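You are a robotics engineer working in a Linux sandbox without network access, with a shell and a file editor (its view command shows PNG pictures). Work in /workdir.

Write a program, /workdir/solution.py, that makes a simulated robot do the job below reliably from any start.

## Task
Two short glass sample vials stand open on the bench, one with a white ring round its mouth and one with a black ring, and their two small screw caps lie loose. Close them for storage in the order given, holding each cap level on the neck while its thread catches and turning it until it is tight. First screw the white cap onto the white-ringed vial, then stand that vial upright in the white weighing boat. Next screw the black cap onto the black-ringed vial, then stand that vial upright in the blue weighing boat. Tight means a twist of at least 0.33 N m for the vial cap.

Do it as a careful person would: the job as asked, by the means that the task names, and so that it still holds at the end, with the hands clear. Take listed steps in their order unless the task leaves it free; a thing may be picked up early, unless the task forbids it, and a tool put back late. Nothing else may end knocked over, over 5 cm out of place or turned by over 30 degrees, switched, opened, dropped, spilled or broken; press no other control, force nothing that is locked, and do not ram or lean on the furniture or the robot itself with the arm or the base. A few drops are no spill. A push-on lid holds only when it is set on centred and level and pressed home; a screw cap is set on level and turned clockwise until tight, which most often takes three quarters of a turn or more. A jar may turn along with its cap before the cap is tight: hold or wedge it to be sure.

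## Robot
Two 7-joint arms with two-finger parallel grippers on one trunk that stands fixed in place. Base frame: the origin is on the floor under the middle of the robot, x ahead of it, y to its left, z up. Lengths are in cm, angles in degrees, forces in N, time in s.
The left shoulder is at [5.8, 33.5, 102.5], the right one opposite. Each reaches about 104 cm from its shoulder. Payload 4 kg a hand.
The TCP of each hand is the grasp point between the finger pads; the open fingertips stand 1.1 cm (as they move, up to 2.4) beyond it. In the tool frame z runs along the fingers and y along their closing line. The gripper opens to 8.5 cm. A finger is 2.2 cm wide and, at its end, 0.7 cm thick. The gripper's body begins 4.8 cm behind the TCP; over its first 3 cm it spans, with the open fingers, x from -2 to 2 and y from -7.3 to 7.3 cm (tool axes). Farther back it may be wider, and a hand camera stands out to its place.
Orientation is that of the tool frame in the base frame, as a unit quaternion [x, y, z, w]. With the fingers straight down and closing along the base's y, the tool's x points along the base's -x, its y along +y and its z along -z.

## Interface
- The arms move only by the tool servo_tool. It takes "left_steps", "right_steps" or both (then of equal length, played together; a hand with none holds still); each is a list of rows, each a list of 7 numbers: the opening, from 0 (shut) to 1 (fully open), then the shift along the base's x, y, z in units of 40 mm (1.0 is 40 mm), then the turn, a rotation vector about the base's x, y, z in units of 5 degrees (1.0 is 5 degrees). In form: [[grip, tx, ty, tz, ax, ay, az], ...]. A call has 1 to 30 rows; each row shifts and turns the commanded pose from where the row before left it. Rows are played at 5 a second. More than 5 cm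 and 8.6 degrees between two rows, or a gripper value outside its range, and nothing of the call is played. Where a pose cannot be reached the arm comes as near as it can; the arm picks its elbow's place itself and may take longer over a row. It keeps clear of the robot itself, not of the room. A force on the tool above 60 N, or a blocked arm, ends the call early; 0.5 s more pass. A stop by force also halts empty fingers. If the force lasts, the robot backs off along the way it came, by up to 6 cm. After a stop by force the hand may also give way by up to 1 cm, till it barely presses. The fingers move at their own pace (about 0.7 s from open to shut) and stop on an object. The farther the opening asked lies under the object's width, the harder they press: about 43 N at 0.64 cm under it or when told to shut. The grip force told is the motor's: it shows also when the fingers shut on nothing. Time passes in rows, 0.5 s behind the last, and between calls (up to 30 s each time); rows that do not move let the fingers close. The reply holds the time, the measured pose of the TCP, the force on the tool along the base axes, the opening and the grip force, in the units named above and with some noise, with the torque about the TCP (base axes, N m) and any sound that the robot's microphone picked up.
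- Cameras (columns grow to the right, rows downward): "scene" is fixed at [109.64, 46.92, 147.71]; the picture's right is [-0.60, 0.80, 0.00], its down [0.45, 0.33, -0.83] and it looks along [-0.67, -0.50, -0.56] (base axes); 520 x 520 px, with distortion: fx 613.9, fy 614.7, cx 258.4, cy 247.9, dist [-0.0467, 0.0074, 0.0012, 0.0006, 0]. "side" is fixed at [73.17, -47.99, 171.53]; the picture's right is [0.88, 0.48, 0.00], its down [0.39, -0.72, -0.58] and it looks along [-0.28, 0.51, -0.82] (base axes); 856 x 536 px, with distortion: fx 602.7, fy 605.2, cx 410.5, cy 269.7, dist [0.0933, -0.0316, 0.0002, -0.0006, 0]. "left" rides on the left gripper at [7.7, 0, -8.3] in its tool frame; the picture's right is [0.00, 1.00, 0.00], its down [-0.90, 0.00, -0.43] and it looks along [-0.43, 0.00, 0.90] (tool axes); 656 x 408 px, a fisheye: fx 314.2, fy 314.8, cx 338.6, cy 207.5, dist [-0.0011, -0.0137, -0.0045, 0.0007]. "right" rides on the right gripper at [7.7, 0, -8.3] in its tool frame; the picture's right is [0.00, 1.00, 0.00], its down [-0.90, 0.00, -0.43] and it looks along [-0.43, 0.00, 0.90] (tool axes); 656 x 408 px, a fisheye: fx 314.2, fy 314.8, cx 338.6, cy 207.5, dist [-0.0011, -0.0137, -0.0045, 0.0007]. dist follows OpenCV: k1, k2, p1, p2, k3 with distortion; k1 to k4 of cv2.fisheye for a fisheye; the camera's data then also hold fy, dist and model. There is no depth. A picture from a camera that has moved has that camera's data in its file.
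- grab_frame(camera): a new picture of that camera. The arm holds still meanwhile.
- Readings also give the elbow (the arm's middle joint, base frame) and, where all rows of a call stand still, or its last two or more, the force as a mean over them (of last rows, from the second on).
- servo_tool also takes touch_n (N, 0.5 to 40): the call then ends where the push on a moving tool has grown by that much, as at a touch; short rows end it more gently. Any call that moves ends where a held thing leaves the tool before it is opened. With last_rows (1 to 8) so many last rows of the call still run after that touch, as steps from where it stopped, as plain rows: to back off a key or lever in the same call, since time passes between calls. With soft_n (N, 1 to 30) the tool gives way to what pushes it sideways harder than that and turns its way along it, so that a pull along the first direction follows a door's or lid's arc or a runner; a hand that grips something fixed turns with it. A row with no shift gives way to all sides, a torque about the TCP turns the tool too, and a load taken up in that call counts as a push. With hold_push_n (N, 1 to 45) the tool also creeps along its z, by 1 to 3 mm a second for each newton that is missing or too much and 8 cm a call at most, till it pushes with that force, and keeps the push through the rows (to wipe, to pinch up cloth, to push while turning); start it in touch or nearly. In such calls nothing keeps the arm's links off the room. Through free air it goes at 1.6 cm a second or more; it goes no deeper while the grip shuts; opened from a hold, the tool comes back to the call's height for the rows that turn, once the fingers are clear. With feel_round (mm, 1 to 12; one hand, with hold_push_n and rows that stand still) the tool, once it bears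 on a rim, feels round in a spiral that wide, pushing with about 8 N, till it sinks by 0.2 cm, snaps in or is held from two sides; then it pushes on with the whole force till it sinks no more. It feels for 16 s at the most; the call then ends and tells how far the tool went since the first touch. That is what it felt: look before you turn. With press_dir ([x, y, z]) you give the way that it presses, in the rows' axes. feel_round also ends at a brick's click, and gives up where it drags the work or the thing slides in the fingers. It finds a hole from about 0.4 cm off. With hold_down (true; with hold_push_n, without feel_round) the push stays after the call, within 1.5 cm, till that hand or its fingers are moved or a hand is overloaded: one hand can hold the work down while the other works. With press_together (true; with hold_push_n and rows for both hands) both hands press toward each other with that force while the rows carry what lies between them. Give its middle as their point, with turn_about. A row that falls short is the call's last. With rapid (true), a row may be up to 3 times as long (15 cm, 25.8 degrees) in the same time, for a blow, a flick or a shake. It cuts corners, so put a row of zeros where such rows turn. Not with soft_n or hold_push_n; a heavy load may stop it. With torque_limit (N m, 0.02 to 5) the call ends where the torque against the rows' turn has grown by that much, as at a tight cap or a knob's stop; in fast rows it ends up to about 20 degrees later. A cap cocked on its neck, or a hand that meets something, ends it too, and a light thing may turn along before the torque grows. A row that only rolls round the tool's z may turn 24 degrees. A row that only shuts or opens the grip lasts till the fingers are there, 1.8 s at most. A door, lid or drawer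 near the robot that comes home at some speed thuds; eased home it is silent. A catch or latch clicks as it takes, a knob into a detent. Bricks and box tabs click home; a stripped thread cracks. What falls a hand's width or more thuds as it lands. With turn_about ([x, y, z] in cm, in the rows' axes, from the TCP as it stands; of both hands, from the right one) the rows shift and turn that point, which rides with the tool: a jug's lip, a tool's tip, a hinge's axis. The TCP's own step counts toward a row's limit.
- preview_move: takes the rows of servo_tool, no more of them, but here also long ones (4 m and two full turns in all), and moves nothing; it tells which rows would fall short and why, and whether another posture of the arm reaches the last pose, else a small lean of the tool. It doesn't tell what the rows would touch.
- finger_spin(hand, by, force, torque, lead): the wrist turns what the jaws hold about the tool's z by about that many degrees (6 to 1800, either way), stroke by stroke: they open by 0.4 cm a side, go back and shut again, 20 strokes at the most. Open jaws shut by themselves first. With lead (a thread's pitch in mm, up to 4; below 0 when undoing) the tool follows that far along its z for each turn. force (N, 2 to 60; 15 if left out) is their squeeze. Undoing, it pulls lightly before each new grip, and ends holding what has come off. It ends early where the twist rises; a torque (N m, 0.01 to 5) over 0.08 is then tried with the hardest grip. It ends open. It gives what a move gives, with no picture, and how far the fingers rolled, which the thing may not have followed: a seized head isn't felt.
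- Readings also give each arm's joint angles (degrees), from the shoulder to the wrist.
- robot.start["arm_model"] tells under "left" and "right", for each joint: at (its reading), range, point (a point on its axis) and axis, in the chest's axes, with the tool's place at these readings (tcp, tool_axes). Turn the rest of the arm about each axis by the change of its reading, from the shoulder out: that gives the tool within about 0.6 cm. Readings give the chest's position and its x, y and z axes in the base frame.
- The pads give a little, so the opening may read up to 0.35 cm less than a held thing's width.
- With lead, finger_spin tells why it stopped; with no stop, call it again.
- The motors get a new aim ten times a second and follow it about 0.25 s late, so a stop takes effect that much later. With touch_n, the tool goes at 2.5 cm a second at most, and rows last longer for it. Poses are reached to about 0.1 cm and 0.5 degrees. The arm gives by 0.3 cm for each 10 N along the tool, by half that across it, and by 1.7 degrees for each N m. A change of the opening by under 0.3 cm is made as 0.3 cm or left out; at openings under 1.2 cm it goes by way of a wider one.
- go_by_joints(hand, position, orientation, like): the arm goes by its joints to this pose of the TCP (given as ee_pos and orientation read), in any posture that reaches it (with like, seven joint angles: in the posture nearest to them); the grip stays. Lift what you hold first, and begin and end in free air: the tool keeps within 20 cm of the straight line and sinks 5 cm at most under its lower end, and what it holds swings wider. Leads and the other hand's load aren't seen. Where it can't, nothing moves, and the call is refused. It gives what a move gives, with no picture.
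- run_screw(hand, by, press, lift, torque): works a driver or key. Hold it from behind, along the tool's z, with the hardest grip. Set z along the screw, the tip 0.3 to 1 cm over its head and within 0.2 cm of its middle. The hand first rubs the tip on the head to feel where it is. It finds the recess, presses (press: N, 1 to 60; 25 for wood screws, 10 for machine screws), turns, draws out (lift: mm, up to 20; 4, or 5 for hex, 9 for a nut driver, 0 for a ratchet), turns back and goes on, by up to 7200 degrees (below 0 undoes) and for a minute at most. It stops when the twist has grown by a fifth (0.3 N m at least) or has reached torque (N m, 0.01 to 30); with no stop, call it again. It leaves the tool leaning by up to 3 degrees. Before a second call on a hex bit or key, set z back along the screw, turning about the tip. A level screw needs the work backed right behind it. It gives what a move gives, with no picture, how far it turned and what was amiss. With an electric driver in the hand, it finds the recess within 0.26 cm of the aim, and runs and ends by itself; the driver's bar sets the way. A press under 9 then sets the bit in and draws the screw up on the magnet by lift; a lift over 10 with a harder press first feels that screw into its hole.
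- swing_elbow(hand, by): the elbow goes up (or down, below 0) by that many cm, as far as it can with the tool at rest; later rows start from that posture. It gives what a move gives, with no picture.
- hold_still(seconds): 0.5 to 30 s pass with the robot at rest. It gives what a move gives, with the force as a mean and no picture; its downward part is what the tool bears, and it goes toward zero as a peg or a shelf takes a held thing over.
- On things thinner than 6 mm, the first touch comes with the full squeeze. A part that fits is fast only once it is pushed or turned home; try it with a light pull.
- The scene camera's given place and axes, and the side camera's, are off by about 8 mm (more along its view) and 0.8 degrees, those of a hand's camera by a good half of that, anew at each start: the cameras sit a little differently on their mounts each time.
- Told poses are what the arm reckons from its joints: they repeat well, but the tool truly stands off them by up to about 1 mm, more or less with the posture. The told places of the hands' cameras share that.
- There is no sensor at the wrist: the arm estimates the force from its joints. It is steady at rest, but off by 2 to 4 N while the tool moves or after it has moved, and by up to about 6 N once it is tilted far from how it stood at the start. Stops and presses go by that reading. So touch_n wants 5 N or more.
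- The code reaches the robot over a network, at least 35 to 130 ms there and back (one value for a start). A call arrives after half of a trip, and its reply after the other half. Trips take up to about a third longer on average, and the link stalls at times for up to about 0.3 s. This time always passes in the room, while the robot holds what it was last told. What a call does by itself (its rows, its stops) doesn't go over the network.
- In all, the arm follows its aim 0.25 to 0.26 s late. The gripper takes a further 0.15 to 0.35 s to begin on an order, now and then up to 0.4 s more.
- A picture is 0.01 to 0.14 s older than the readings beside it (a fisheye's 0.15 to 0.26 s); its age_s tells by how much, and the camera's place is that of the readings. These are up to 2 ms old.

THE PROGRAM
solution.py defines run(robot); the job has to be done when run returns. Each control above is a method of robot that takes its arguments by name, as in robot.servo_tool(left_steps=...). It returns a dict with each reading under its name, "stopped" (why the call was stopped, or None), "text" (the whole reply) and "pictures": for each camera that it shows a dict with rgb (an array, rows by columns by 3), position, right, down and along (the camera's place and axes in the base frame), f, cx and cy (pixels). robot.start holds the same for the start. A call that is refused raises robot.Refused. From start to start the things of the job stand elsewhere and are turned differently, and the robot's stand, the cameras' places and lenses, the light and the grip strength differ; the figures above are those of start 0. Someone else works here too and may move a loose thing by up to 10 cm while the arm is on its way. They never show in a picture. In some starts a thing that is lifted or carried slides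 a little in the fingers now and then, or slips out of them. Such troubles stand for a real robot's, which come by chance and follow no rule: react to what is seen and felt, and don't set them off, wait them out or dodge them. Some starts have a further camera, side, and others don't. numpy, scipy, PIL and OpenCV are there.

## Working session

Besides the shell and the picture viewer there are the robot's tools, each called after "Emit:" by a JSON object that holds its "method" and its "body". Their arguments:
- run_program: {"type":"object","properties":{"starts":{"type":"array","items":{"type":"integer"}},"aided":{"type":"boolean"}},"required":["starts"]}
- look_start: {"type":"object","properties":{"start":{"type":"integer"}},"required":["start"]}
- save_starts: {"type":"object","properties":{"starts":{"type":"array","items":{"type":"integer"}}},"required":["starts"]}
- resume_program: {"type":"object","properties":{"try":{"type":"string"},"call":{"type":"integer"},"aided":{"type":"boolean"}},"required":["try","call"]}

Start 0 reads:
time: 0.0
left_ee_pos: [40.23, 22.17, 116.18]
left_orientation: [0.0, 1.0, 0.0, 0.0]
left_ft_force: [0.0, 0.0, 0.0]
left_ft_torque: [0.0, 0.0, 0.0]
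left_width: 8.53
left_finger_force: 0.1
left_joint angles: [-22.0, 10.5, -49.1, 77.4, 8.0, 95.7, 154.2]
left_elbow: [12.38, 36.41, 143.9]
right_ee_pos: [35.34, -12.86, 118.05]
right_orientation: [0.0, 1.0, 0.0, 0.0]
right_ft_force: [0.0, 0.0, 0.0]
right_ft_torque: [0.0, 0.0, 0.0]
right_width: 8.53
right_finger_force: 0.1
right_joint angles: [34.0, 6.2, -0.3, 75.3, 0.0, 98.6, 145.7]
right_elbow: [10.01, -30.91, 144.3]
chest position: [0.02, 0.0, 102.48]
chest axes: [[1.0, -0.0002, 0.0], [0.0002, 1.0, 0.0], [0.0, 0.0, 1.0]]
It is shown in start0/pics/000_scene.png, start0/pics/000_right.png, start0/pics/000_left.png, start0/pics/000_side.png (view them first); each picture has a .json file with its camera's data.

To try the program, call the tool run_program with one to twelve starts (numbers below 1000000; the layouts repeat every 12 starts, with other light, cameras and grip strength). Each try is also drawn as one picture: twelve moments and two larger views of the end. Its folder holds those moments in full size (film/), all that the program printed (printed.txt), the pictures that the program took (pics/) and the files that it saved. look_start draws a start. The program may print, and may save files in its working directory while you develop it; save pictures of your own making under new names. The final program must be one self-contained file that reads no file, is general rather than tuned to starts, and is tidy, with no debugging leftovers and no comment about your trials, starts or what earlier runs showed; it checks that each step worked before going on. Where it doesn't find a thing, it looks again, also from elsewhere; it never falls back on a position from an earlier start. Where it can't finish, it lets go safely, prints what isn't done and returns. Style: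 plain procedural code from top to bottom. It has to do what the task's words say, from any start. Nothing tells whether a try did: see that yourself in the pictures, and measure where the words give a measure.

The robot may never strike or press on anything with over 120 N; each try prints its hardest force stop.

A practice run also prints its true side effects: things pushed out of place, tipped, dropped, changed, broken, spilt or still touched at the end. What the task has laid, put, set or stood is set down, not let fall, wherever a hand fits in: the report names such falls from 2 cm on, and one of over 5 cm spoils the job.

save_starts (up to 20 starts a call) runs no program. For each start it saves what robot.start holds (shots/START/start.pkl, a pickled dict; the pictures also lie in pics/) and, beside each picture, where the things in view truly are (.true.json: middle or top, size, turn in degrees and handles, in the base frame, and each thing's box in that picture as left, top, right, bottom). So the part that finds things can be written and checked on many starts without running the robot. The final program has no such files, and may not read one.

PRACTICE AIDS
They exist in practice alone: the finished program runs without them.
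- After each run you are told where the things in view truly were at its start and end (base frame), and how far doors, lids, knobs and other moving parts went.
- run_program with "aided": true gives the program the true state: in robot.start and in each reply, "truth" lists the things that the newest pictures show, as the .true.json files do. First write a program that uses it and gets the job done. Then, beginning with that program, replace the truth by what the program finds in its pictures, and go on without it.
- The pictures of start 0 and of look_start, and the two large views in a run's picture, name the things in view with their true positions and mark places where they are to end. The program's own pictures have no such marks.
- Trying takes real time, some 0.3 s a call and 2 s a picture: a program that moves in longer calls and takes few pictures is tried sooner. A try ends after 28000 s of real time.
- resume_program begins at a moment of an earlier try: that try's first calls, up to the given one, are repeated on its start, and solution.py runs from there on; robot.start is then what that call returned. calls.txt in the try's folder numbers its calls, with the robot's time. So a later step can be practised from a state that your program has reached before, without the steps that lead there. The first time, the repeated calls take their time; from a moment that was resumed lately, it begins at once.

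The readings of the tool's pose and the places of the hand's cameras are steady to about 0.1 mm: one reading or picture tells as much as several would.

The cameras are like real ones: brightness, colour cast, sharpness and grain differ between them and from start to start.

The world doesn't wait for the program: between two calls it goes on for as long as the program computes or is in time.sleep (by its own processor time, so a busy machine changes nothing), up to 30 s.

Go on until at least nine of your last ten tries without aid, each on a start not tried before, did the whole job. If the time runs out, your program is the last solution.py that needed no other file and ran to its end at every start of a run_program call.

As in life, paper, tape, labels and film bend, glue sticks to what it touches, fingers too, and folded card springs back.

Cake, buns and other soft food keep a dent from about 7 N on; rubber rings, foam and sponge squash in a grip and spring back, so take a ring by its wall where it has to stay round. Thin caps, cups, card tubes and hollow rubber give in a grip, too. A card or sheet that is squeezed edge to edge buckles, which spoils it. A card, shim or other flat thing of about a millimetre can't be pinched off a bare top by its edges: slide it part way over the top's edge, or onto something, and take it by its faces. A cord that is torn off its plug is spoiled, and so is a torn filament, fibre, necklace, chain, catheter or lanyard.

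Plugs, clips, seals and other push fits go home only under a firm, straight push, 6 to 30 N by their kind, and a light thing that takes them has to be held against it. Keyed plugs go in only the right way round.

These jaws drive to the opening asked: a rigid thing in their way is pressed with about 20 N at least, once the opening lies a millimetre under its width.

```bash
cd /workdir; ls -laR . | head -50; nproc; free -g; python3 -c "import cv2, scipy, numpy, sys; print(cv2.__version__, scipy.__version__, numpy.__version__, sys.version)"; for f in start0/pics/*.json; do echo $f; cat $f; echo; done
```

```text
.:
total 16
drwxr-xr-x  4 agent agent 4096 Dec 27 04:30 .
drwxr-xr-x 22 root  root  4096 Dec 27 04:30 ..
drwxr-xr-x  2 agent agent 4096 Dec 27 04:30 pics
drwxr-xr-x  3 agent agent 4096 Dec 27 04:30 start0

./pics:
total 8
drwxr-xr-x 2 agent agent 4096 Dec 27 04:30 .
drwxr-xr-x 4 agent agent 4096 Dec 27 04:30 ..

./start0:
total 12
drwxr-xr-x 3 agent agent 4096 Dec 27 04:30 .
drwxr-xr-x 4 agent agent 4096 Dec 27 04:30 ..
drwxr-xr-x 2 agent agent 4096 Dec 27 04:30 pics

./start0/pics:
total 1608
drwxr-xr-x 2 agent agent   4096 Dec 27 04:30 .
drwxr-xr-x 3 agent agent   4096 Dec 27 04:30 ..
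-rw-r--r-- 1 agent agent    270 Jan  1  1970 000_left.json
-rw-r--r-- 1 agent agent 385239 Jan  1  1970 000_left.png
-rw-r--r-- 1 agent agent    269 Jan  1  1970 000_right.json
-rw-r--r-- 1 agent agent 304606 Jan  1  1970 000_right.png
-rw-r--r-- 1 agent agent    275 Jan  1  1970 000_scene.json
-rw-r--r-- 1 agent agent 357313 Jan  1  1970 000_scene.png
-rw-r--r-- 1 agent agent    275 Jan  1  1970 000_side.json
-rw-r--r-- 1 agent agent 564857 Jan  1  1970 000_side.png
2
               total        used        free      shared  buff/cache   available
Mem:               3           0           3           0           0           3
Swap:              0           0           0
4.12.0 1.16.1 2.3.5 3.13.15 (main, Aug  5 2026, 12:25:43) [GCC 15.3.0]
start0/pics/000_left.json
{"position": [32.45, 22.22, 124.46], "right": [-0.0004, 1.0, 0.0014], "down": [0.9023, -0.0003, 0.431], "along": [0.431, 0.0014, -0.9023], "f": 314.2, "cx": 338.6, "cy": 207.5, "fy": 314.8, "dist": [-0.0011, -0.0137, -0.0045, 0.0007], "model": "fisheye", "age_s": 0.245}
start0/pics/000_right.json
{"position": [27.6, -12.95, 126.44], "right": [0.0001, 1.0, 0.0007], "down": [0.902, -0.0003, 0.4318], "along": [0.4318, 0.0007, -0.902], "f": 314.2, "cx": 338.6, "cy": 207.5, "fy": 314.8, "dist": [-0.0011, -0.0137, -0.0045, 0.0007], "model": "fisheye", "age_s": 0.173}
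start0/pics/000_scene.json
{"position": [109.64, 46.92, 147.71], "right": [-0.5983, 0.8013, 0.0], "down": [0.4452, 0.3324, -0.8314], "along": [-0.6662, -0.4974, -0.5556], "f": 613.9, "cx": 258.4, "cy": 247.9, "fy": 614.7, "dist": [-0.0467, 0.0074, 0.0012, 0.0006, 0], "model": "radial", "age_s": 0.042}
start0/pics/000_side.json
{"position": [73.17, -47.99, 171.53], "right": [0.8784, 0.4779, 0.0], "down": [0.3903, -0.7174, -0.5771], "along": [-0.2758, 0.5069, -0.8167], "f": 602.7, "cx": 410.5, "cy": 269.7, "fy": 605.2, "dist": [0.0933, -0.0316, 0.0002, -0.0006, 0], "model": "radial", "age_s": 0.023}
```

View /workdir/start0/pics/000_scene.png

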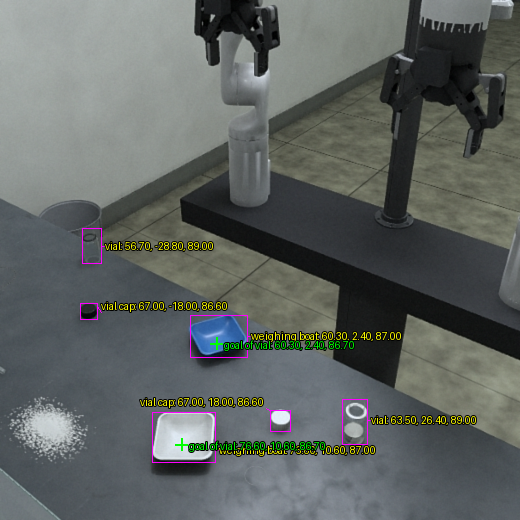

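View /workdir/start0/pics/000_right.png

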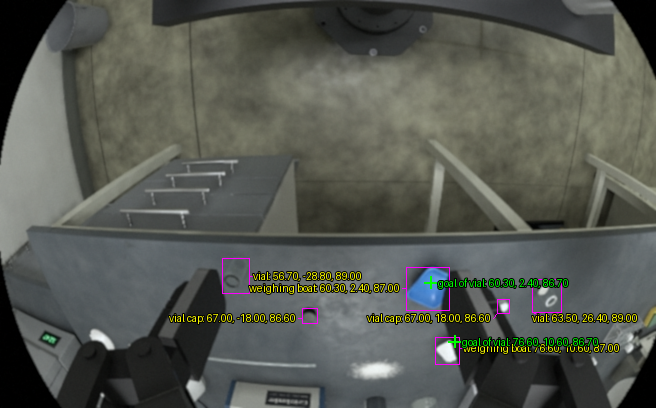

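View /workdir/start0/pics/000_left.png

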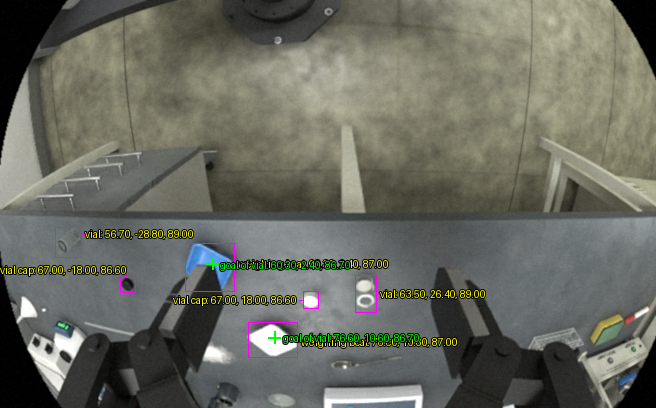

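View /workdir/start0/pics/000_side.png

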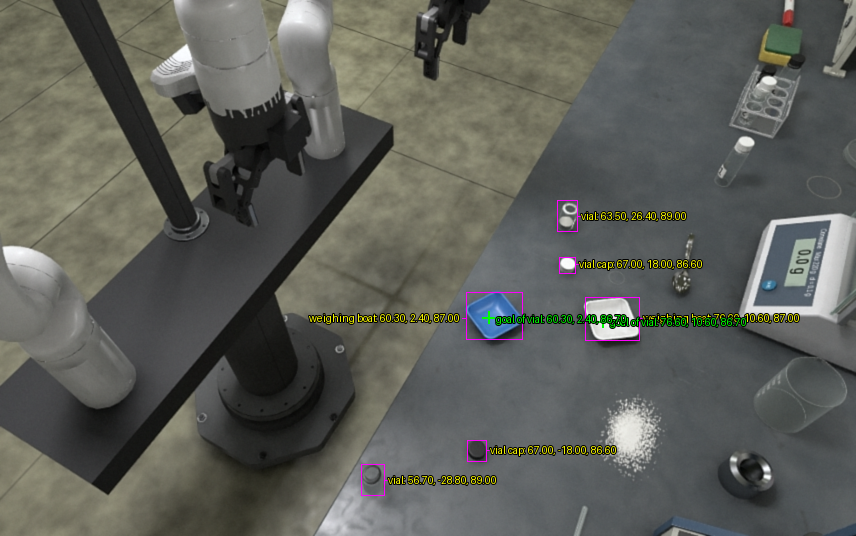

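Emit:
{"method": "save_starts", "body": {"starts": [0,1,2,3,4,5,6,7,8,9,10,11,12,13,14,15,16,17,18,19]}}

```text
shots/0: start.pkl, pics/000_scene.true.json, pics/000_right.true.json, pics/000_left.true.json, pics/000_side.true.json
shots/1: start.pkl, pics/000_scene.true.json, pics/000_right.true.json, pics/000_left.true.json, pics/000_side.true.json
shots/2: start.pkl, pics/000_scene.true.json, pics/000_right.true.json, pics/000_left.true.json, pics/000_side.true.json
shots/3: start.pkl, pics/000_scene.true.json, pics/000_right.true.json, pics/000_left.true.json, pics/000_side.true.json
shots/4: start.pkl, pics/000_scene.true.json, pics/000_right.true.json, pics/000_left.true.json, pics/000_side.true.json
shots/5: start.pkl, pics/000_scene.true.json, pics/000_right.true.json, pics/000_left.true.json, pics/000_side.true.json
shots/6: start.pkl, pics/000_scene.true.json, pics/000_right.true.json, pics/000_left.true.json, pics/000_side.true.json
shots/7: start.pkl, pics/000_scene.true.json, pics/000_right.true.json, pics/000_left.true.json, pics/000_side.true.json
shots/8: start.pkl, pics/000_scene.true.json, pics/000_right.true.json, pics/000_left.true.json, pics/000_side.true.json
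shots/9: start.pkl, pics/000_scene.true.json, pics/000_right.true.json, pics/000_left.true.json, pics/000_side.true.json
shots/10: start.pkl, pics/000_scene.true.json, pics/000_right.true.json, pics/000_left.true.json, pics/000_side.true.json
shots/11: start.pkl, pics/000_scene.true.json, pics/000_right.true.json, pics/000_left.true.json, pics/000_side.true.json
shots/12: start.pkl, pics/000_scene.true.json, pics/000_right.true.json, pics/000_left.true.json, pics/000_side.true.json
shots/13: start.pkl, pics/000_scene.true.json, pics/000_right.true.json, pics/000_left.true.json, pics/000_side.true.json
shots/14: start.pkl, pics/000_scene.true.json, pics/000_right.true.json, pics/000_left.true.json, pics/000_side.true.json
shots/15: start.pkl, pics/000_scene.true.json, pics/000_right.true.json, pics/000_left.true.json, pics/000_side.true.json
shots/16: start.pkl, pics/000_scene.true.json, pics/000_right.true.json, pics/000_left.true.json, pics/000_side.true.json
shots/17: start.pkl, pics/000_scene.true.json, pics/000_right.true.json, pics/000_left.true.json, pics/000_side.true.json
shots/18: start.pkl, pics/000_scene.true.json, pics/000_right.true.json, pics/000_left.true.json, pics/000_side.true.json
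shots/19: start.pkl, pics/000_scene.true.json, pics/000_right.true.json, pics/000_left.true.json, pics/000_side.true.json
```

```bash
cd /workdir; ls shots/0 shots/0/pics; cat shots/0/pics/000_scene.true.json; echo; cat shots/0/pics/000_left.true.json; echo; python3 -c "
import pickle
s=pickle.load(open('shots/0/start.pkl','rb'))
for k,v in s.items():
    if k=='pictures':
        for c,p in v.items():
            print(c,{a:(b if a!='rgb' else b.shape) for a,b in p.items()})
    else: print(k,repr(v))
"
```

```text
shots/0:
pics
start.pkl

shots/0/pics:
000_left.json
000_left.png
000_left.true.json
000_right.json
000_right.png
000_right.true.json
000_scene.json
000_scene.png
000_scene.true.json
000_side.json
000_side.png
000_side.true.json
{"time_s": 0.0, "things": [{"name": "vial", "centre": [63.5, 26.4, 89.0], "size": [2.7, 2.7, 6.0], "yaw": -28.0, "tilt": 0, "foot_top_z": [86.0, 92.0], "box": [342, 399, 367, 444]}, {"name": "weighing boat", "centre": [76.6, 10.6, 87.0], "size": [7.0, 7.0, 2.0], "yaw": -144.0, "tilt": 0, "foot_top_z": [86.0, 88.0], "box": [152, 412, 215, 462]}, {"name": "vial", "centre": [56.7, -28.8, 89.0], "size": [2.7, 2.7, 6.0], "yaw": -7.0, "tilt": 0, "foot_top_z": [86.0, 92.0], "box": [82, 228, 101, 263]}, {"name": "weighing boat", "centre": [60.3, 2.4, 87.0], "size": [7.0, 7.0, 2.0], "yaw": -30.0, "tilt": 0, "foot_top_z": [86.0, 88.0], "box": [190, 315, 247, 357]}, {"name": "vial cap", "centre": [67.0, 18.0, 86.6], "size": [2.4, 2.4, 1.2], "yaw": -90.0, "tilt": 0, "foot_top_z": [86.0, 87.2], "box": [270, 410, 290, 431]}, {"name": "vial cap", "centre": [67.0, -18.0, 86.6], "size": [2.4, 2.4, 1.2], "yaw": -90.0, "tilt": 0, "foot_top_z": [86.0, 87.2], "box": [80, 303, 97, 319]}]}
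{"time_s": 0.0, "things": [{"name": "vial", "centre": [63.5, 26.4, 89.0], "size": [2.7, 2.7, 6.0], "yaw": -28.0, "tilt": 0, "foot_top_z": [86.0, 92.0], "box": [355, 275, 376, 312]}, {"name": "weighing boat", "centre": [76.6, 10.6, 87.0], "size": [7.0, 7.0, 2.0], "yaw": -144.0, "tilt": 0, "foot_top_z": [86.0, 88.0], "box": [248, 322, 297, 357]}, {"name": "vial", "centre": [56.7, -28.8, 89.0], "size": [2.7, 2.7, 6.0], "yaw": -7.0, "tilt": 0, "foot_top_z": [86.0, 92.0], "box": [55, 227, 81, 257]}, {"name": "weighing boat", "centre": [60.3, 2.4, 87.0], "size": [7.0, 7.0, 2.0], "yaw": -30.0, "tilt": 0, "foot_top_z": [86.0, 88.0], "box": [185, 243, 234, 291]}, {"name": "vial cap", "centre": [67.0, 18.0, 86.6], "size": [2.4, 2.4, 1.2], "yaw": -90.0, "tilt": 0, "foot_top_z": [86.0, 87.2], "box": [303, 291, 318, 308]}, {"name": "vial cap", "centre": [67.0, -18.0, 86.6], "size": [2.4, 2.4, 1.2], "yaw": -90.0, "tilt": 0, "foot_top_z": [86.0, 87.2], "box": [120, 277, 135, 292]}]}
stopped None
text 'time: 0.0\nleft_ee_pos: [40.23, 22.17, 116.18]\nleft_orientation: [0.0, 1.0, 0.0, 0.0]\nleft_ft_force: [0.0, 0.0, 0.0]\nleft_ft_torque: [0.0, 0.0, 0.0]\nleft_width: 8.53\nleft_finger_force: 0.1\nleft_joint angles: [-22.0, 10.5, -49.1, 77.4, 8.0, 95.7, 154.2]\nleft_elbow: [12.38, 36.41, 143.9]\nright_ee_pos: [35.34, -12.86, 118.05]\nright_orientation: [0.0, 1.0, 0.0, 0.0]\nright_ft_force: [0.0, 0.0, 0.0]\nright_ft_torque: [0.0, 0.0, 0.0]\nright_width: 8.53\nright_finger_force: 0.1\nright_joint angles: [34.0, 6.2, -0.3, 75.3, 0.0, 98.6, 145.7]\nright_elbow: [10.01, -30.91, 144.3]\nchest position: [0.02, 0.0, 102.48]\nchest axes: [[1.0, -0.0002, 0.0], [0.0002, 1.0, 0.0], [0.0, 0.0, 1.0]]'
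time 0.0
left_ee_pos [40.23, 22.17, 116.18]
left_orientation [0.0, 1.0, 0.0, 0.0]
left_ft_force [0.0, 0.0, 0.0]
left_ft_torque [0.0, 0.0, 0.0]
left_width 8.53
left_finger_force 0.1
left_joint angles [-22.0, 10.5, -49.1, 77.4, 8.0, 95.7, 154.2]
left_elbow [12.38, 36.41, 143.9]
right_ee_pos [35.34, -12.86, 118.05]
right_orientation [0.0, 1.0, 0.0, 0.0]
right_ft_force [0.0, 0.0, 0.0]
right_ft_torque [0.0, 0.0, 0.0]
right_width 8.53
right_finger_force 0.1
right_joint angles [34.0, 6.2, -0.3, 75.3, 0.0, 98.6, 145.7]
right_elbow [10.01, -30.91, 144.3]
chest position [0.02, 0.0, 102.48]
chest axes [[1.0, -0.0002, 0.0], [0.0002, 1.0, 0.0], [0.0, 0.0, 1.0]]
scene {'position': array([109.64,  46.92, 147.71]), 'right': array([-0.5983,  0.8013,  0.    ]), 'down': array([ 0.4452,  0.3324, -0.8314]), 'along': array([-0.6662, -0.4974, -0.5556]), 'f': 613.9, 'cx': 258.4, 'cy': 247.9, 'fy': 614.7, 'dist': array([-0.0467,  0.0074,  0.0012,  0.0006,  0.    ]), 'model': 'radial', 'age_s': 0.042, 'rgb': (520, 520, 3)}
right {'position': array([ 27.6 , -12.95, 126.44]), 'right': array([1.e-04, 1.e+00, 7.e-04]), 'down': array([ 9.020e-01, -3.000e-04,  4.318e-01]), 'along': array([ 4.318e-01,  7.000e-04, -9.020e-01]), 'f': 314.2, 'cx': 338.6, 'cy': 207.5, 'fy': 314.8, 'dist': array([-0.0011, -0.0137, -0.0045,  0.0007]), 'model': 'fisheye', 'age_s': 0.173, 'rgb': (408, 656, 3)}
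left {'position': array([ 32.45,  22.22, 124.46]), 'right': array([-4.0e-04,  1.0e+00,  1.4e-03]), 'down': array([ 9.023e-01, -3.000e-04,  4.310e-01]), 'along': array([ 0.431 ,  0.0014, -0.9023]), 'f': 314.2, 'cx': 338.6, 'cy': 207.5, 'fy': 314.8, 'dist': array([-0.0011, -0.0137, -0.0045,  0.0007]), 'model': 'fisheye', 'age_s': 0.245, 'rgb': (408, 656, 3)}
side {'position': array([ 73.17, -47.99, 171.53]), 'right': array([0.8784, 0.4779, 0.    ]), 'down': array([ 0.3903, -0.7174, -0.5771]), 'along': array([-0.2758,  0.5069, -0.8167]), 'f': 602.7, 'cx': 410.5, 'cy': 269.7, 'fy': 605.2, 'dist': array([ 0.0933, -0.0316,  0.0002, -0.0006,  0.    ]), 'model': 'radial', 'age_s': 0.023, 'rgb': (536, 856, 3)}
arm_model {'left': {'at': [-22.02, 10.51, -49.11, 77.37, 7.97, 95.7, 154.17], 'range': [[-175.0, 175.0], [-126.0, 126.0], [-175.0, 175.0], [2.0, 145.0], [-175.0, 175.0], [-117.0, 117.0], [-175.0, 175.0]], 'point': [[6.0, 33.0, -12.84], [5.8, 33.5, 0.0], [9.12, 35.53, 20.68], [12.39, 36.4, 41.46], [30.78, 26.8, 43.6], [40.26, 22.2, 44.64], [40.24, 22.19, 27.89]], 'axis': [[0.0, 0.0, -1.0], [-0.375, 0.927, 0.0], [0.1692, 0.0684, 0.9832], [0.4437, 0.8855, -0.1379], [0.8958, -0.4335, 0.0984], [0.4356, 0.9001, 0.0], [-0.0008, 0.0004, -1.0]], 'slides': [False, False, False, False, False, False, False], 'tcp': [40.23, 22.19, 13.69], 'tool_axes': [[-1.0, -0.0001, 0.0008], [-0.0001, 1.0, 0.0004], [-0.0008, 0.0004, -1.0]]}, 'right': {'at': [34.01, 6.16, -0.31, 75.26, 0.04, 98.57, 145.69], 'range': [[-175.0, 175.0], [-126.0, 126.0], [-175.0, 175.0], [2.0, 145.0], [-175.0, 175.0], [-117.0, 117.0], [-175.0, 175.0]], 'point': [[6.0, -33.0, -12.84], [6.3, -33.45, 0.0], [8.53, -32.71, 20.92], [10.04, -30.92, 41.83], [26.71, -18.78, 44.94], [35.35, -12.86, 46.52], [35.34, -12.84, 29.78]], 'axis':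 [[0.0, 0.0, 1.0], [-0.5594, 0.8289, 0.0], [-0.089, -0.06, -0.9942], [-0.5638, 0.8259, 0.0006], [-0.8167, -0.5574, -0.1491], [-0.5637, 0.826, -0.0001], [-0.0002, 0.0, 1.0]], 'slides': [False, False, False, False, False, False, False], 'tcp': [35.34, -12.84, 15.57], 'tool_axes': [[-1.0, 0.0, -0.0002], [0.0, 1.0, 0.0], [0.0002, 0.0, -1.0]]}}
```

```bash
cd /workdir; cat > dump.py <<'E'
import pickle, json, glob, sys
for n in map(int,sys.argv[1:]):
    s=pickle.load(open(f'shots/{n}/start.pkl','rb'))
    T={}
    for f in glob.glob(f'shots/{n}/pics/*.true.json'):
        for t in json.load(open(f))['things']:
            T.setdefault((t['name'],tuple(t['centre']),tuple(t['size']),t['yaw'],t['tilt']),[]).append(f.split('_')[-1][:-10])
    print(n,s['left_ee_pos'],s['right_ee_pos'],s['left_orientation'],s['chest position'],list(s['pictures']), s['pictures']['scene']['position'], s['pictures']['left']['f'],s['pictures']['left']['rgb'].shape, s['pictures']['left']['model'])
    for k,v in sorted(T.items()): print('   ',k,v)
E
python3 dump.py $(seq 0 19)
```

```text
0 [40.23, 22.17, 116.18] [35.34, -12.86, 118.05] [0.0, 1.0, 0.0, 0.0] [0.02, 0.0, 102.48] ['scene', 'right', 'left', 'side'] [109.64  46.92 147.71] 314.2 (408, 656, 3) fisheye
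    ('vial', (56.7, -28.8, 89.0), (2.7, 2.7, 6.0), -7.0, 0) ['side', 'scene', 'right', 'left']
    ('vial', (63.5, 26.4, 89.0), (2.7, 2.7, 6.0), -28.0, 0) ['side', 'scene', 'right', 'left']
    ('vial cap', (67.0, -18.0, 86.6), (2.4, 2.4, 1.2), -90.0, 0) ['side', 'scene', 'right', 'left']
    ('vial cap', (67.0, 18.0, 86.6), (2.4, 2.4, 1.2), -90.0, 0) ['side', 'scene', 'right', 'left']
    ('weighing boat', (60.3, 2.4, 87.0), (7.0, 7.0, 2.0), -30.0, 0) ['side', 'scene', 'right', 'left']
    ('weighing boat', (76.6, 10.6, 87.0), (7.0, 7.0, 2.0), -144.0, 0) ['side', 'scene', 'right', 'left']
1 [37.72, 26.3, 117.29] [44.2, -12.71, 107.62] [0.0, 1.0, 0.0, 0.0] [0.01, 0.01, 102.49] ['scene', 'right', 'left', 'side'] [112.18 -12.98 164.56] 314.2 (408, 656, 3) fisheye
    ('vial', (64.8, 25.2, 89.0), (2.7, 2.7, 6.0), -164.0, 0) ['side', 'scene', 'right', 'left']
    ('vial', (73.0, 18.7, 89.0), (2.7, 2.7, 6.0), 123.0, 0) ['side', 'scene', 'right', 'left']
    ('vial cap', (77.0, -13.0, 86.6), (2.4, 2.4, 1.2), -90.0, 0) ['side', 'scene', 'right', 'left']
    ('weighing boat', (85.1, 6.7, 87.0), (7.0, 7.0, 2.0), 97.0, 0) ['side', 'scene', 'right', 'left']
    ('weighing boat', (86.8, 19.4, 87.0), (7.0, 7.0, 2.0), 163.0, 0) ['side', 'scene', 'right', 'left']
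2 [34.8, 14.23, 120.31] [40.93, -20.75, 110.74] [0.0, 1.0, 0.0, 0.0] [0.0, 0.0, 102.48] ['scene', 'right', 'left', 'side'] [ 99.06 -31.64 170.69] 314.2 (408, 656, 3) fisheye
    ('vial', (68.5, 2.0, 89.0), (2.7, 2.7, 6.0), 127.0, 0) ['side', 'scene', 'right', 'left']
    ('vial', (79.4, 0.1, 89.0), (2.7, 2.7, 6.0), 163.0, 0) ['side', 'scene', 'right', 'left']
    ('vial cap', (72.0, -18.0, 86.6), (2.4, 2.4, 1.2), -90.0, 0) ['side', 'scene', 'right', 'left']
    ('weighing boat', (77.9, -25.6, 87.0), (7.0, 7.0, 2.0), 142.0, 0) ['side', 'scene', 'right', 'left']
    ('weighing boat', (79.3, -9.0, 87.0), (7.0, 7.0, 2.0), -34.0, 0) ['side', 'scene', 'right', 'left']
3 [36.56, 9.15, 116.73] [38.93, -24.38, 112.63] [-0.001, 1.0, 0.0, 0.001] [0.01, -0.02, 102.46] ['scene', 'right', 'left', 'side'] [110.88 -42.89 149.67] 314.2 (408, 656, 3) fisheye
    ('vial', (63.3, -21.7, 89.0), (2.7, 2.7, 6.0), -59.0, 0) ['side', 'scene', 'right', 'left']
    ('vial', (73.5, -0.5, 89.0), (2.7, 2.7, 6.0), 101.0, 0) ['side', 'scene', 'right', 'left']
    ('vial cap', (72.0, -23.0, 86.6), (2.4, 2.4, 1.2), -90.0, 0) ['side', 'scene', 'right', 'left']
    ('weighing boat', (76.0, -14.6, 87.0), (7.0, 7.0, 2.0), -176.0, 0) ['side', 'scene', 'right', 'left']
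    ('weighing boat', (83.7, -4.4, 87.0), (7.0, 7.0, 2.0), 164.0, 0) ['side', 'scene', 'right', 'left']
4 [33.42, 17.28, 118.88] [34.93, -13.89, 115.78] [0.0, 1.0, 0.0, 0.0] [0.0, 0.0, 102.46] ['scene', 'right', 'left', 'side'] [103.46   0.36 167.06] 314.2 (408, 656, 3) fisheye
    ('vial', (61.0, 10.7, 89.0), (2.7, 2.7, 6.0), 64.0, 0) ['side', 'scene', 'right', 'left']
    ('vial', (83.8, -2.0, 89.0), (2.7, 2.7, 6.0), -50.0, 0) ['side', 'scene', 'right', 'left']
    ('weighing boat', (62.8, 21.5, 87.0), (7.0, 7.0, 2.0), 25.0, 0) ['side', 'scene', 'right', 'left']
    ('weighing boat', (74.8, 3.9, 87.0), (7.0, 7.0, 2.0), -66.0, 0) ['side', 'scene', 'right', 'left']
5 [41.19, 20.55, 111.85] [41.32, -20.14, 114.93] [0.0, 1.0, -0.001, 0.004] [0.01, 0.02, 102.46] ['scene', 'right', 'left', 'side'] [114.68 -15.74 138.61] 314.2 (408, 656, 3) fisheye
    ('vial', (56.0, -2.4, 89.0), (2.7, 2.7, 6.0), 121.0, 0) ['side', 'scene', 'right', 'left']
    ('vial', (63.9, 8.0, 89.0), (2.7, 2.7, 6.0), 126.0, 0) ['side', 'scene', 'right', 'left']
    ('vial cap', (67.0, -18.0, 86.6), (2.4, 2.4, 1.2), -90.0, 0) ['side', 'scene', 'right', 'left']
    ('vial cap', (67.0, 18.0, 86.6), (2.4, 2.4, 1.2), -90.0, 0) ['side', 'scene', 'right', 'left']
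    ('weighing boat', (57.0, 9.7, 87.0), (7.0, 7.0, 2.0), -94.0, 0) ['side', 'scene', 'right', 'left']
    ('weighing boat', (69.0, -6.0, 87.0), (7.0, 7.0, 2.0), 116.0, 0) ['side', 'scene', 'right', 'left']
6 [34.92, 13.88, 120.5] [33.5, -17.06, 118.65] [0.001, 1.0, 0.0, 0.0] [0.0, 0.0, 102.49] ['scene', 'right', 'left', 'side'] [107.53  29.34 149.69] 314.2 (408, 656, 3) fisheye
    ('vial', (59.7, -14.9, 89.0), (2.7, 2.7, 6.0), -53.0, 0) ['side', 'scene', 'right', 'left']
    ('vial', (76.8, 9.5, 89.0), (2.7, 2.7, 6.0), -50.0, 0) ['side', 'scene', 'right', 'left']
    ('weighing boat', (62.4, -6.7, 87.0), (7.0, 7.0, 2.0), -115.0, 0) ['side', 'scene', 'right', 'left']
    ('weighing boat', (74.0, -1.6, 87.0), (7.0, 7.0, 2.0), 129.0, 0) ['side', 'scene', 'right', 'left']
7 [42.03, 18.67, 110.44] [33.75, -16.58, 117.41] [0.0, 1.0, 0.0, 0.001] [0.02, -0.01, 102.48] ['scene', 'right', 'left', 'side'] [ 74.86  51.73 161.6 ] 314.2 (408, 656, 3) fisheye
    ('vial', (65.1, -7.3, 89.0), (2.7, 2.7, 6.0), 165.0, 0) ['side', 'scene', 'right', 'left']
    ('vial', (80.5, 17.1, 89.0), (2.7, 2.7, 6.0), 14.0, 0) ['side', 'scene', 'right', 'left']
    ('vial cap', (72.0, 13.0, 86.6), (2.4, 2.4, 1.2), -90.0, 0) ['side', 'scene', 'right', 'left']
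    ('weighing boat', (77.7, -3.0, 87.0), (7.0, 7.0, 2.0), -137.0, 0) ['side', 'scene', 'right', 'left']
    ('weighing boat', (79.7, -17.2, 87.0), (7.0, 7.0, 2.0), -130.0, 0) ['side', 'scene', 'right', 'left']
8 [32.58, 55.25, 112.56] [40.77, -21.28, 113.19] [0.0, 1.0, 0.0, 0.0] [-0.01, 0.0, 102.5] ['scene', 'right', 'left', 'side'] [ 94.5  -36.48 169.57] 314.2 (408, 656, 3) fisheye
    ('vial', (67.9, -28.4, 89.0), (2.7, 2.7, 6.0), 150.0, 0) ['side', 'scene', 'right', 'left']
    ('vial', (69.5, 22.2, 89.0), (2.7, 2.7, 6.0), 3.0, 0) ['side', 'scene', 'right', 'left']
    ('vial cap', (67.0, -18.0, 86.6), (2.4, 2.4, 1.2), -90.0, 0) ['side', 'scene', 'right', 'left']
    ('weighing boat', (63.7, 6.8, 87.0), (7.0, 7.0, 2.0), 128.0, 0) ['side', 'scene', 'right', 'left']
    ('weighing boat', (67.9, -8.2, 87.0), (7.0, 7.0, 2.0), 74.0, 0) ['side', 'scene', 'right', 'left']
9 [34.56, 14.84, 116.94] [41.59, -19.63, 114.27] [0.0, 1.0, 0.0, 0.0] [-0.01, 0.0, 102.48] ['scene', 'right', 'left', 'side'] [ 72.74  46.72 165.62] 314.2 (408, 656, 3) fisheye
    ('vial', (74.1, 2.1, 89.0), (2.7, 2.7, 6.0), -60.0, 0) ['side', 'scene', 'right', 'left']
    ('vial', (79.3, -15.4, 89.0), (2.7, 2.7, 6.0), -122.0, 0) ['side', 'scene', 'right', 'left']
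    ('vial cap', (72.0, -13.0, 86.6), (2.4, 2.4, 1.2), -90.0, 0) ['side', 'scene', 'right', 'left']
    ('weighing boat', (62.9, -5.1, 87.0), (7.0, 7.0, 2.0), -179.0, 0) ['side', 'scene', 'right', 'left']
    ('weighing boat', (84.6, 5.8, 87.0), (7.0, 7.0, 2.0), 153.0, 0) ['side', 'scene', 'right', 'left']
10 [45.84, 29.19, 111.77] [35.99, -10.88, 117.03] [0.0, 1.0, 0.0, 0.0] [0.01, 0.0, 102.5] ['scene', 'right', 'left', 'side'] [ 55.58 -62.1  151.13] 314.2 (408, 656, 3) fisheye
    ('vial', (55.7, 28.0, 89.0), (2.7, 2.7, 6.0), 134.0, 0) ['side', 'scene', 'right', 'left']
    ('vial', (65.9, -23.8, 89.0), (2.7, 2.7, 6.0), -84.0, 0) ['side', 'scene', 'right', 'left']
    ('vial cap', (67.0, -18.0, 86.6), (2.4, 2.4, 1.2), -90.0, 0) ['side', 'scene', 'right', 'left']
    ('vial cap', (67.0, 18.0, 86.6), (2.4, 2.4, 1.2), -90.0, 0) ['side', 'scene', 'right', 'left']
    ('weighing boat', (70.6, 7.6, 87.0), (7.0, 7.0, 2.0), 96.0, 0) ['side', 'scene', 'right', 'left']
    ('weighing boat', (73.5, -1.8, 87.0), (7.0, 7.0, 2.0), -179.0, 0) ['side', 'scene', 'right', 'left']
11 [44.28, 31.51, 111.43] [43.15, -15.83, 114.54] [0.0, 1.0, 0.0, 0.0] [-0.0, -0.02, 102.48] ['scene', 'right', 'left', 'side'] [ 87.01 -58.37 147.47] 314.2 (408, 656, 3) fisheye
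    ('vial', (63.5, -18.0, 89.0), (2.7, 2.7, 6.0), 100.0, 0) ['side', 'scene', 'right', 'left']
    ('vial', (65.5, 37.3, 89.0), (2.7, 2.7, 6.0), -88.0, 0) ['side', 'scene', 'right', 'left']
    ('vial cap', (72.0, -13.0, 86.6), (2.4, 2.4, 1.2), -90.0, 0) ['side', 'scene', 'right', 'left']
    ('vial cap', (72.0, 23.0, 86.6), (2.4, 2.4, 1.2), -90.0, 0) ['side', 'scene', 'right', 'left']
    ('weighing boat', (76.4, 6.4, 87.0), (7.0, 7.0, 2.0), -163.0, 0) ['side', 'scene', 'right', 'left']
    ('weighing boat', (80.7, 16.4, 87.0), (7.0, 7.0, 2.0), 96.0, 0) ['side', 'scene', 'right', 'left']
12 [34.93, 14.13, 117.44] [41.68, -19.39, 114.5] [0.0, 1.0, 0.001, 0.001] [0.02, 0.02, 102.51] ['scene', 'right', 'left', 'side'] [ 98.86  57.92 145.97] 314.2 (408, 656, 3) fisheye
    ('vial', (56.7, -28.8, 89.0), (2.7, 2.7, 6.0), -7.0, 0) ['side', 'scene', 'right', 'left']
    ('vial', (63.5, 26.4, 89.0), (2.7, 2.7, 6.0), -28.0, 0) ['side', 'scene', 'right', 'left']
    ('vial cap', (67.0, -18.0, 86.6), (2.4, 2.4, 1.2), -90.0, 0) ['side', 'scene', 'right', 'left']
    ('vial cap', (67.0, 18.0, 86.6), (2.4, 2.4, 1.2), -90.0, 0) ['side', 'scene', 'right', 'left']
    ('weighing boat', (60.3, 2.4, 87.0), (7.0, 7.0, 2.0), -30.0, 0) ['side', 'scene', 'right', 'left']
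    ('weighing boat', (76.6, 10.6, 87.0), (7.0, 7.0, 2.0), -144.0, 0) ['side', 'scene', 'right', 'left']
13 [36.54, 27.93, 116.24] [37.36, -4.26, 107.57] [0.001, 1.0, 0.0, 0.001] [0.0, 0.01, 102.49] ['scene', 'right', 'left', 'side'] [126.98   9.04 153.62] 314.2 (408, 656, 3) fisheye
    ('vial', (64.8, 25.2, 89.0), (2.7, 2.7, 6.0), -164.0, 0) ['side', 'scene', 'right', 'left']
    ('vial', (73.0, 18.7, 89.0), (2.7, 2.7, 6.0), 123.0, 0) ['side', 'scene', 'right', 'left']
    ('weighing boat', (85.1, 6.7, 87.0), (7.0, 7.0, 2.0), 97.0, 0) ['side', 'scene', 'right', 'left']
    ('weighing boat', (86.8, 19.4, 87.0), (7.0, 7.0, 2.0), 163.0, 0) ['side', 'scene', 'right', 'left']
14 [44.4, 11.8, 111.03] [41.94, -18.8, 110.36] [0.0, 1.0, 0.0, -0.001] [0.0, -0.01, 102.5] ['scene', 'right', 'left', 'side'] [125.96 -72.11 173.28] 314.2 (408, 656, 3) fisheye
    ('vial', (68.5, 2.0, 89.0), (2.7, 2.7, 6.0), 127.0, 0) ['side', 'scene', 'right', 'left']
    ('vial', (79.4, 0.1, 89.0), (2.7, 2.7, 6.0), 163.0, 0) ['side', 'scene', 'right', 'left']
    ('vial cap', (72.0, -18.0, 86.6), (2.4, 2.4, 1.2), -90.0, 0) ['side', 'scene', 'right', 'left']
    ('vial cap', (72.0, 18.0, 86.6), (2.4, 2.4, 1.2), -90.0, 0) ['side', 'scene', 'right', 'left']
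    ('weighing boat', (77.9, -25.6, 87.0), (7.0, 7.0, 2.0), 142.0, 0) ['side', 'scene', 'right', 'left']
    ('weighing boat', (79.3, -9.0, 87.0), (7.0, 7.0, 2.0), -34.0, 0) ['side', 'scene', 'right', 'left']
15 [35.39, 12.75, 119.3] [40.11, -22.45, 111.57] [0.0, 1.0, 0.0, 0.0] [-0.0, 0.0, 102.47] ['scene', 'right', 'left', 'side'] [ 99.6   28.37 165.13] 314.2 (408, 656, 3) fisheye
    ('vial', (63.3, -21.7, 89.0), (2.7, 2.7, 6.0), -59.0, 0) ['side', 'scene', 'right', 'left']
    ('vial', (73.5, -0.5, 89.0), (2.7, 2.7, 6.0), 101.0, 0) ['side', 'scene', 'right', 'left']
    ('vial cap', (72.0, -23.0, 86.6), (2.4, 2.4, 1.2), -90.0, 0) ['side', 'scene', 'right', 'left']
    ('weighing boat', (76.0, -14.6, 87.0), (7.0, 7.0, 2.0), -176.0, 0) ['side', 'scene', 'right', 'left']
    ('weighing boat', (83.7, -4.4, 87.0), (7.0, 7.0, 2.0), 164.0, 0) ['side', 'scene', 'right', 'left']
16 [40.17, 22.29, 112.48] [43.59, -14.66, 113.59] [0.001, 1.0, 0.0, 0.001] [0.0, -0.01, 102.49] ['scene', 'right', 'left', 'side'] [ 98.87  40.6  155.23] 314.2 (408, 656, 3) fisheye
    ('vial', (61.0, 10.7, 89.0), (2.7, 2.7, 6.0), 64.0, 0) ['side', 'scene', 'right', 'left']
    ('vial', (83.8, -2.0, 89.0), (2.7, 2.7, 6.0), -50.0, 0) ['side', 'scene', 'right', 'left']
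    ('vial cap', (72.0, -18.0, 86.6), (2.4, 2.4, 1.2), -90.0, 0) ['side', 'scene', 'right', 'left']
    ('vial cap', (72.0, 18.0, 86.6), (2.4, 2.4, 1.2), -90.0, 0) ['side', 'scene', 'right', 'left']
    ('weighing boat', (62.8, 21.5, 87.0), (7.0, 7.0, 2.0), 25.0, 0) ['side', 'scene', 'right', 'left']
    ('weighing boat', (74.8, 3.9, 87.0), (7.0, 7.0, 2.0), -66.0, 0) ['side', 'scene', 'right', 'left']
17 [33.25, 17.56, 118.09] [44.34, -12.39, 107.55] [0.0, 1.0, 0.0, -0.001] [0.0, -0.0, 102.47] ['scene', 'right', 'left', 'side'] [ 93.8  -41.2  148.64] 314.2 (408, 656, 3) fisheye
    ('vial', (56.0, -2.4, 89.0), (2.7, 2.7, 6.0), 121.0, 0) ['side', 'scene', 'right', 'left']
    ('vial', (63.9, 8.0, 89.0), (2.7, 2.7, 6.0), 126.0, 0) ['side', 'scene', 'right', 'left']
    ('vial cap', (67.0, -18.0, 86.6), (2.4, 2.4, 1.2), -90.0, 0) ['side', 'scene', 'right', 'left']
    ('vial cap', (67.0, 18.0, 86.6), (2.4, 2.4, 1.2), -90.0, 0) ['side', 'scene', 'right', 'left']
    ('weighing boat', (57.0, 9.7, 87.0), (7.0, 7.0, 2.0), -94.0, 0) ['side', 'scene', 'right', 'left']
    ('weighing boat', (69.0, -6.0, 87.0), (7.0, 7.0, 2.0), 116.0, 0) ['side', 'scene', 'right', 'left']
18 [33.3, 54.75, 109.68] [41.56, -19.5, 110.32] [0.0, 1.0, 0.0, 0.0] [0.01, 0.0, 102.47] ['scene', 'right', 'left', 'side'] [104.06  -8.51 175.63] 314.2 (408, 656, 3) fisheye
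    ('vial', (59.7, -14.9, 89.0), (2.7, 2.7, 6.0), -53.0, 0) ['side', 'scene', 'right', 'left']
    ('vial', (76.8, 9.5, 89.0), (2.7, 2.7, 6.0), -50.0, 0) ['side', 'scene', 'right', 'left']
    ('vial cap', (72.0, -23.0, 86.6), (2.4, 2.4, 1.2), -90.0, 0) ['side', 'scene', 'right', 'left']
    ('weighing boat', (62.4, -6.7, 87.0), (7.0, 7.0, 2.0), -115.0, 0) ['side', 'scene', 'right', 'left']
    ('weighing boat', (74.0, -1.6, 87.0), (7.0, 7.0, 2.0), 129.0, 0) ['side', 'scene', 'right', 'left']
19 [35.58, 12.18, 114.63] [41.06, -20.75, 110.86] [0.001, 1.0, 0.0, 0.0] [0.0, 0.0, 102.49] ['scene', 'right', 'left', 'side'] [101.64  45.13 152.99] 314.2 (408, 656, 3) fisheye
    ('vial', (65.1, -7.3, 89.0), (2.7, 2.7, 6.0), 165.0, 0) ['side', 'scene', 'right', 'left']
    ('vial', (80.5, 17.1, 89.0), (2.7, 2.7, 6.0), 14.0, 0) ['side', 'scene', 'right', 'left']
    ('vial cap', (72.0, -23.0, 86.6), (2.4, 2.4, 1.2), -90.0, 0) ['side', 'scene', 'right', 'left']
    ('weighing boat', (77.7, -3.0, 87.0), (7.0, 7.0, 2.0), -137.0, 0) ['side', 'scene', 'right', 'left']
    ('weighing boat', (79.7, -17.2, 87.0), (7.0, 7.0, 2.0), -130.0, 0) ['side', 'scene', 'right', 'left']
```

```bash
cd /workdir; cat > mont.py <<'E'
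import sys, cv2, numpy as np
out=sys.argv[1]; cols=int(sys.argv[2]); sc=float(sys.argv[3])
ims=[cv2.imread(f) for f in sys.argv[4:]]
names=sys.argv[4:]
ims=[(cv2.resize(i,None,fx=sc,fy=sc,interpolation=cv2.INTER_AREA if sc<1 else cv2.INTER_CUBIC),n) for i,n in zip(ims,names) if i is not None]
h=max(i.shape[0] for i,_ in ims); w=max(i.shape[1] for i,_ in ims)
rows=(len(ims)+cols-1)//cols
M=np.zeros((rows*h,cols*w,3),np.uint8)
for k,(i,n) in enumerate(ims):
    i=i.copy(); cv2.putText(i,n[-34:],(3,12),0,0.4,(0,255,255),1)
    M[k//cols*h:k//cols*h+i.shape[0],k%cols*w:k%cols*w+i.shape[1]]=i
cv2.imwrite(out,M)
E
python3 mont.py pics/m_scene.png 4 0.9 $(for i in $(seq 0 11); do echo shots/$i/pics/000_scene.png; done); python3 mont.py pics/m_left.png 3 0.9 $(for i in $(seq 0 11); do echo shots/$i/pics/000_left.png; done)
```

```text
(no output)
```

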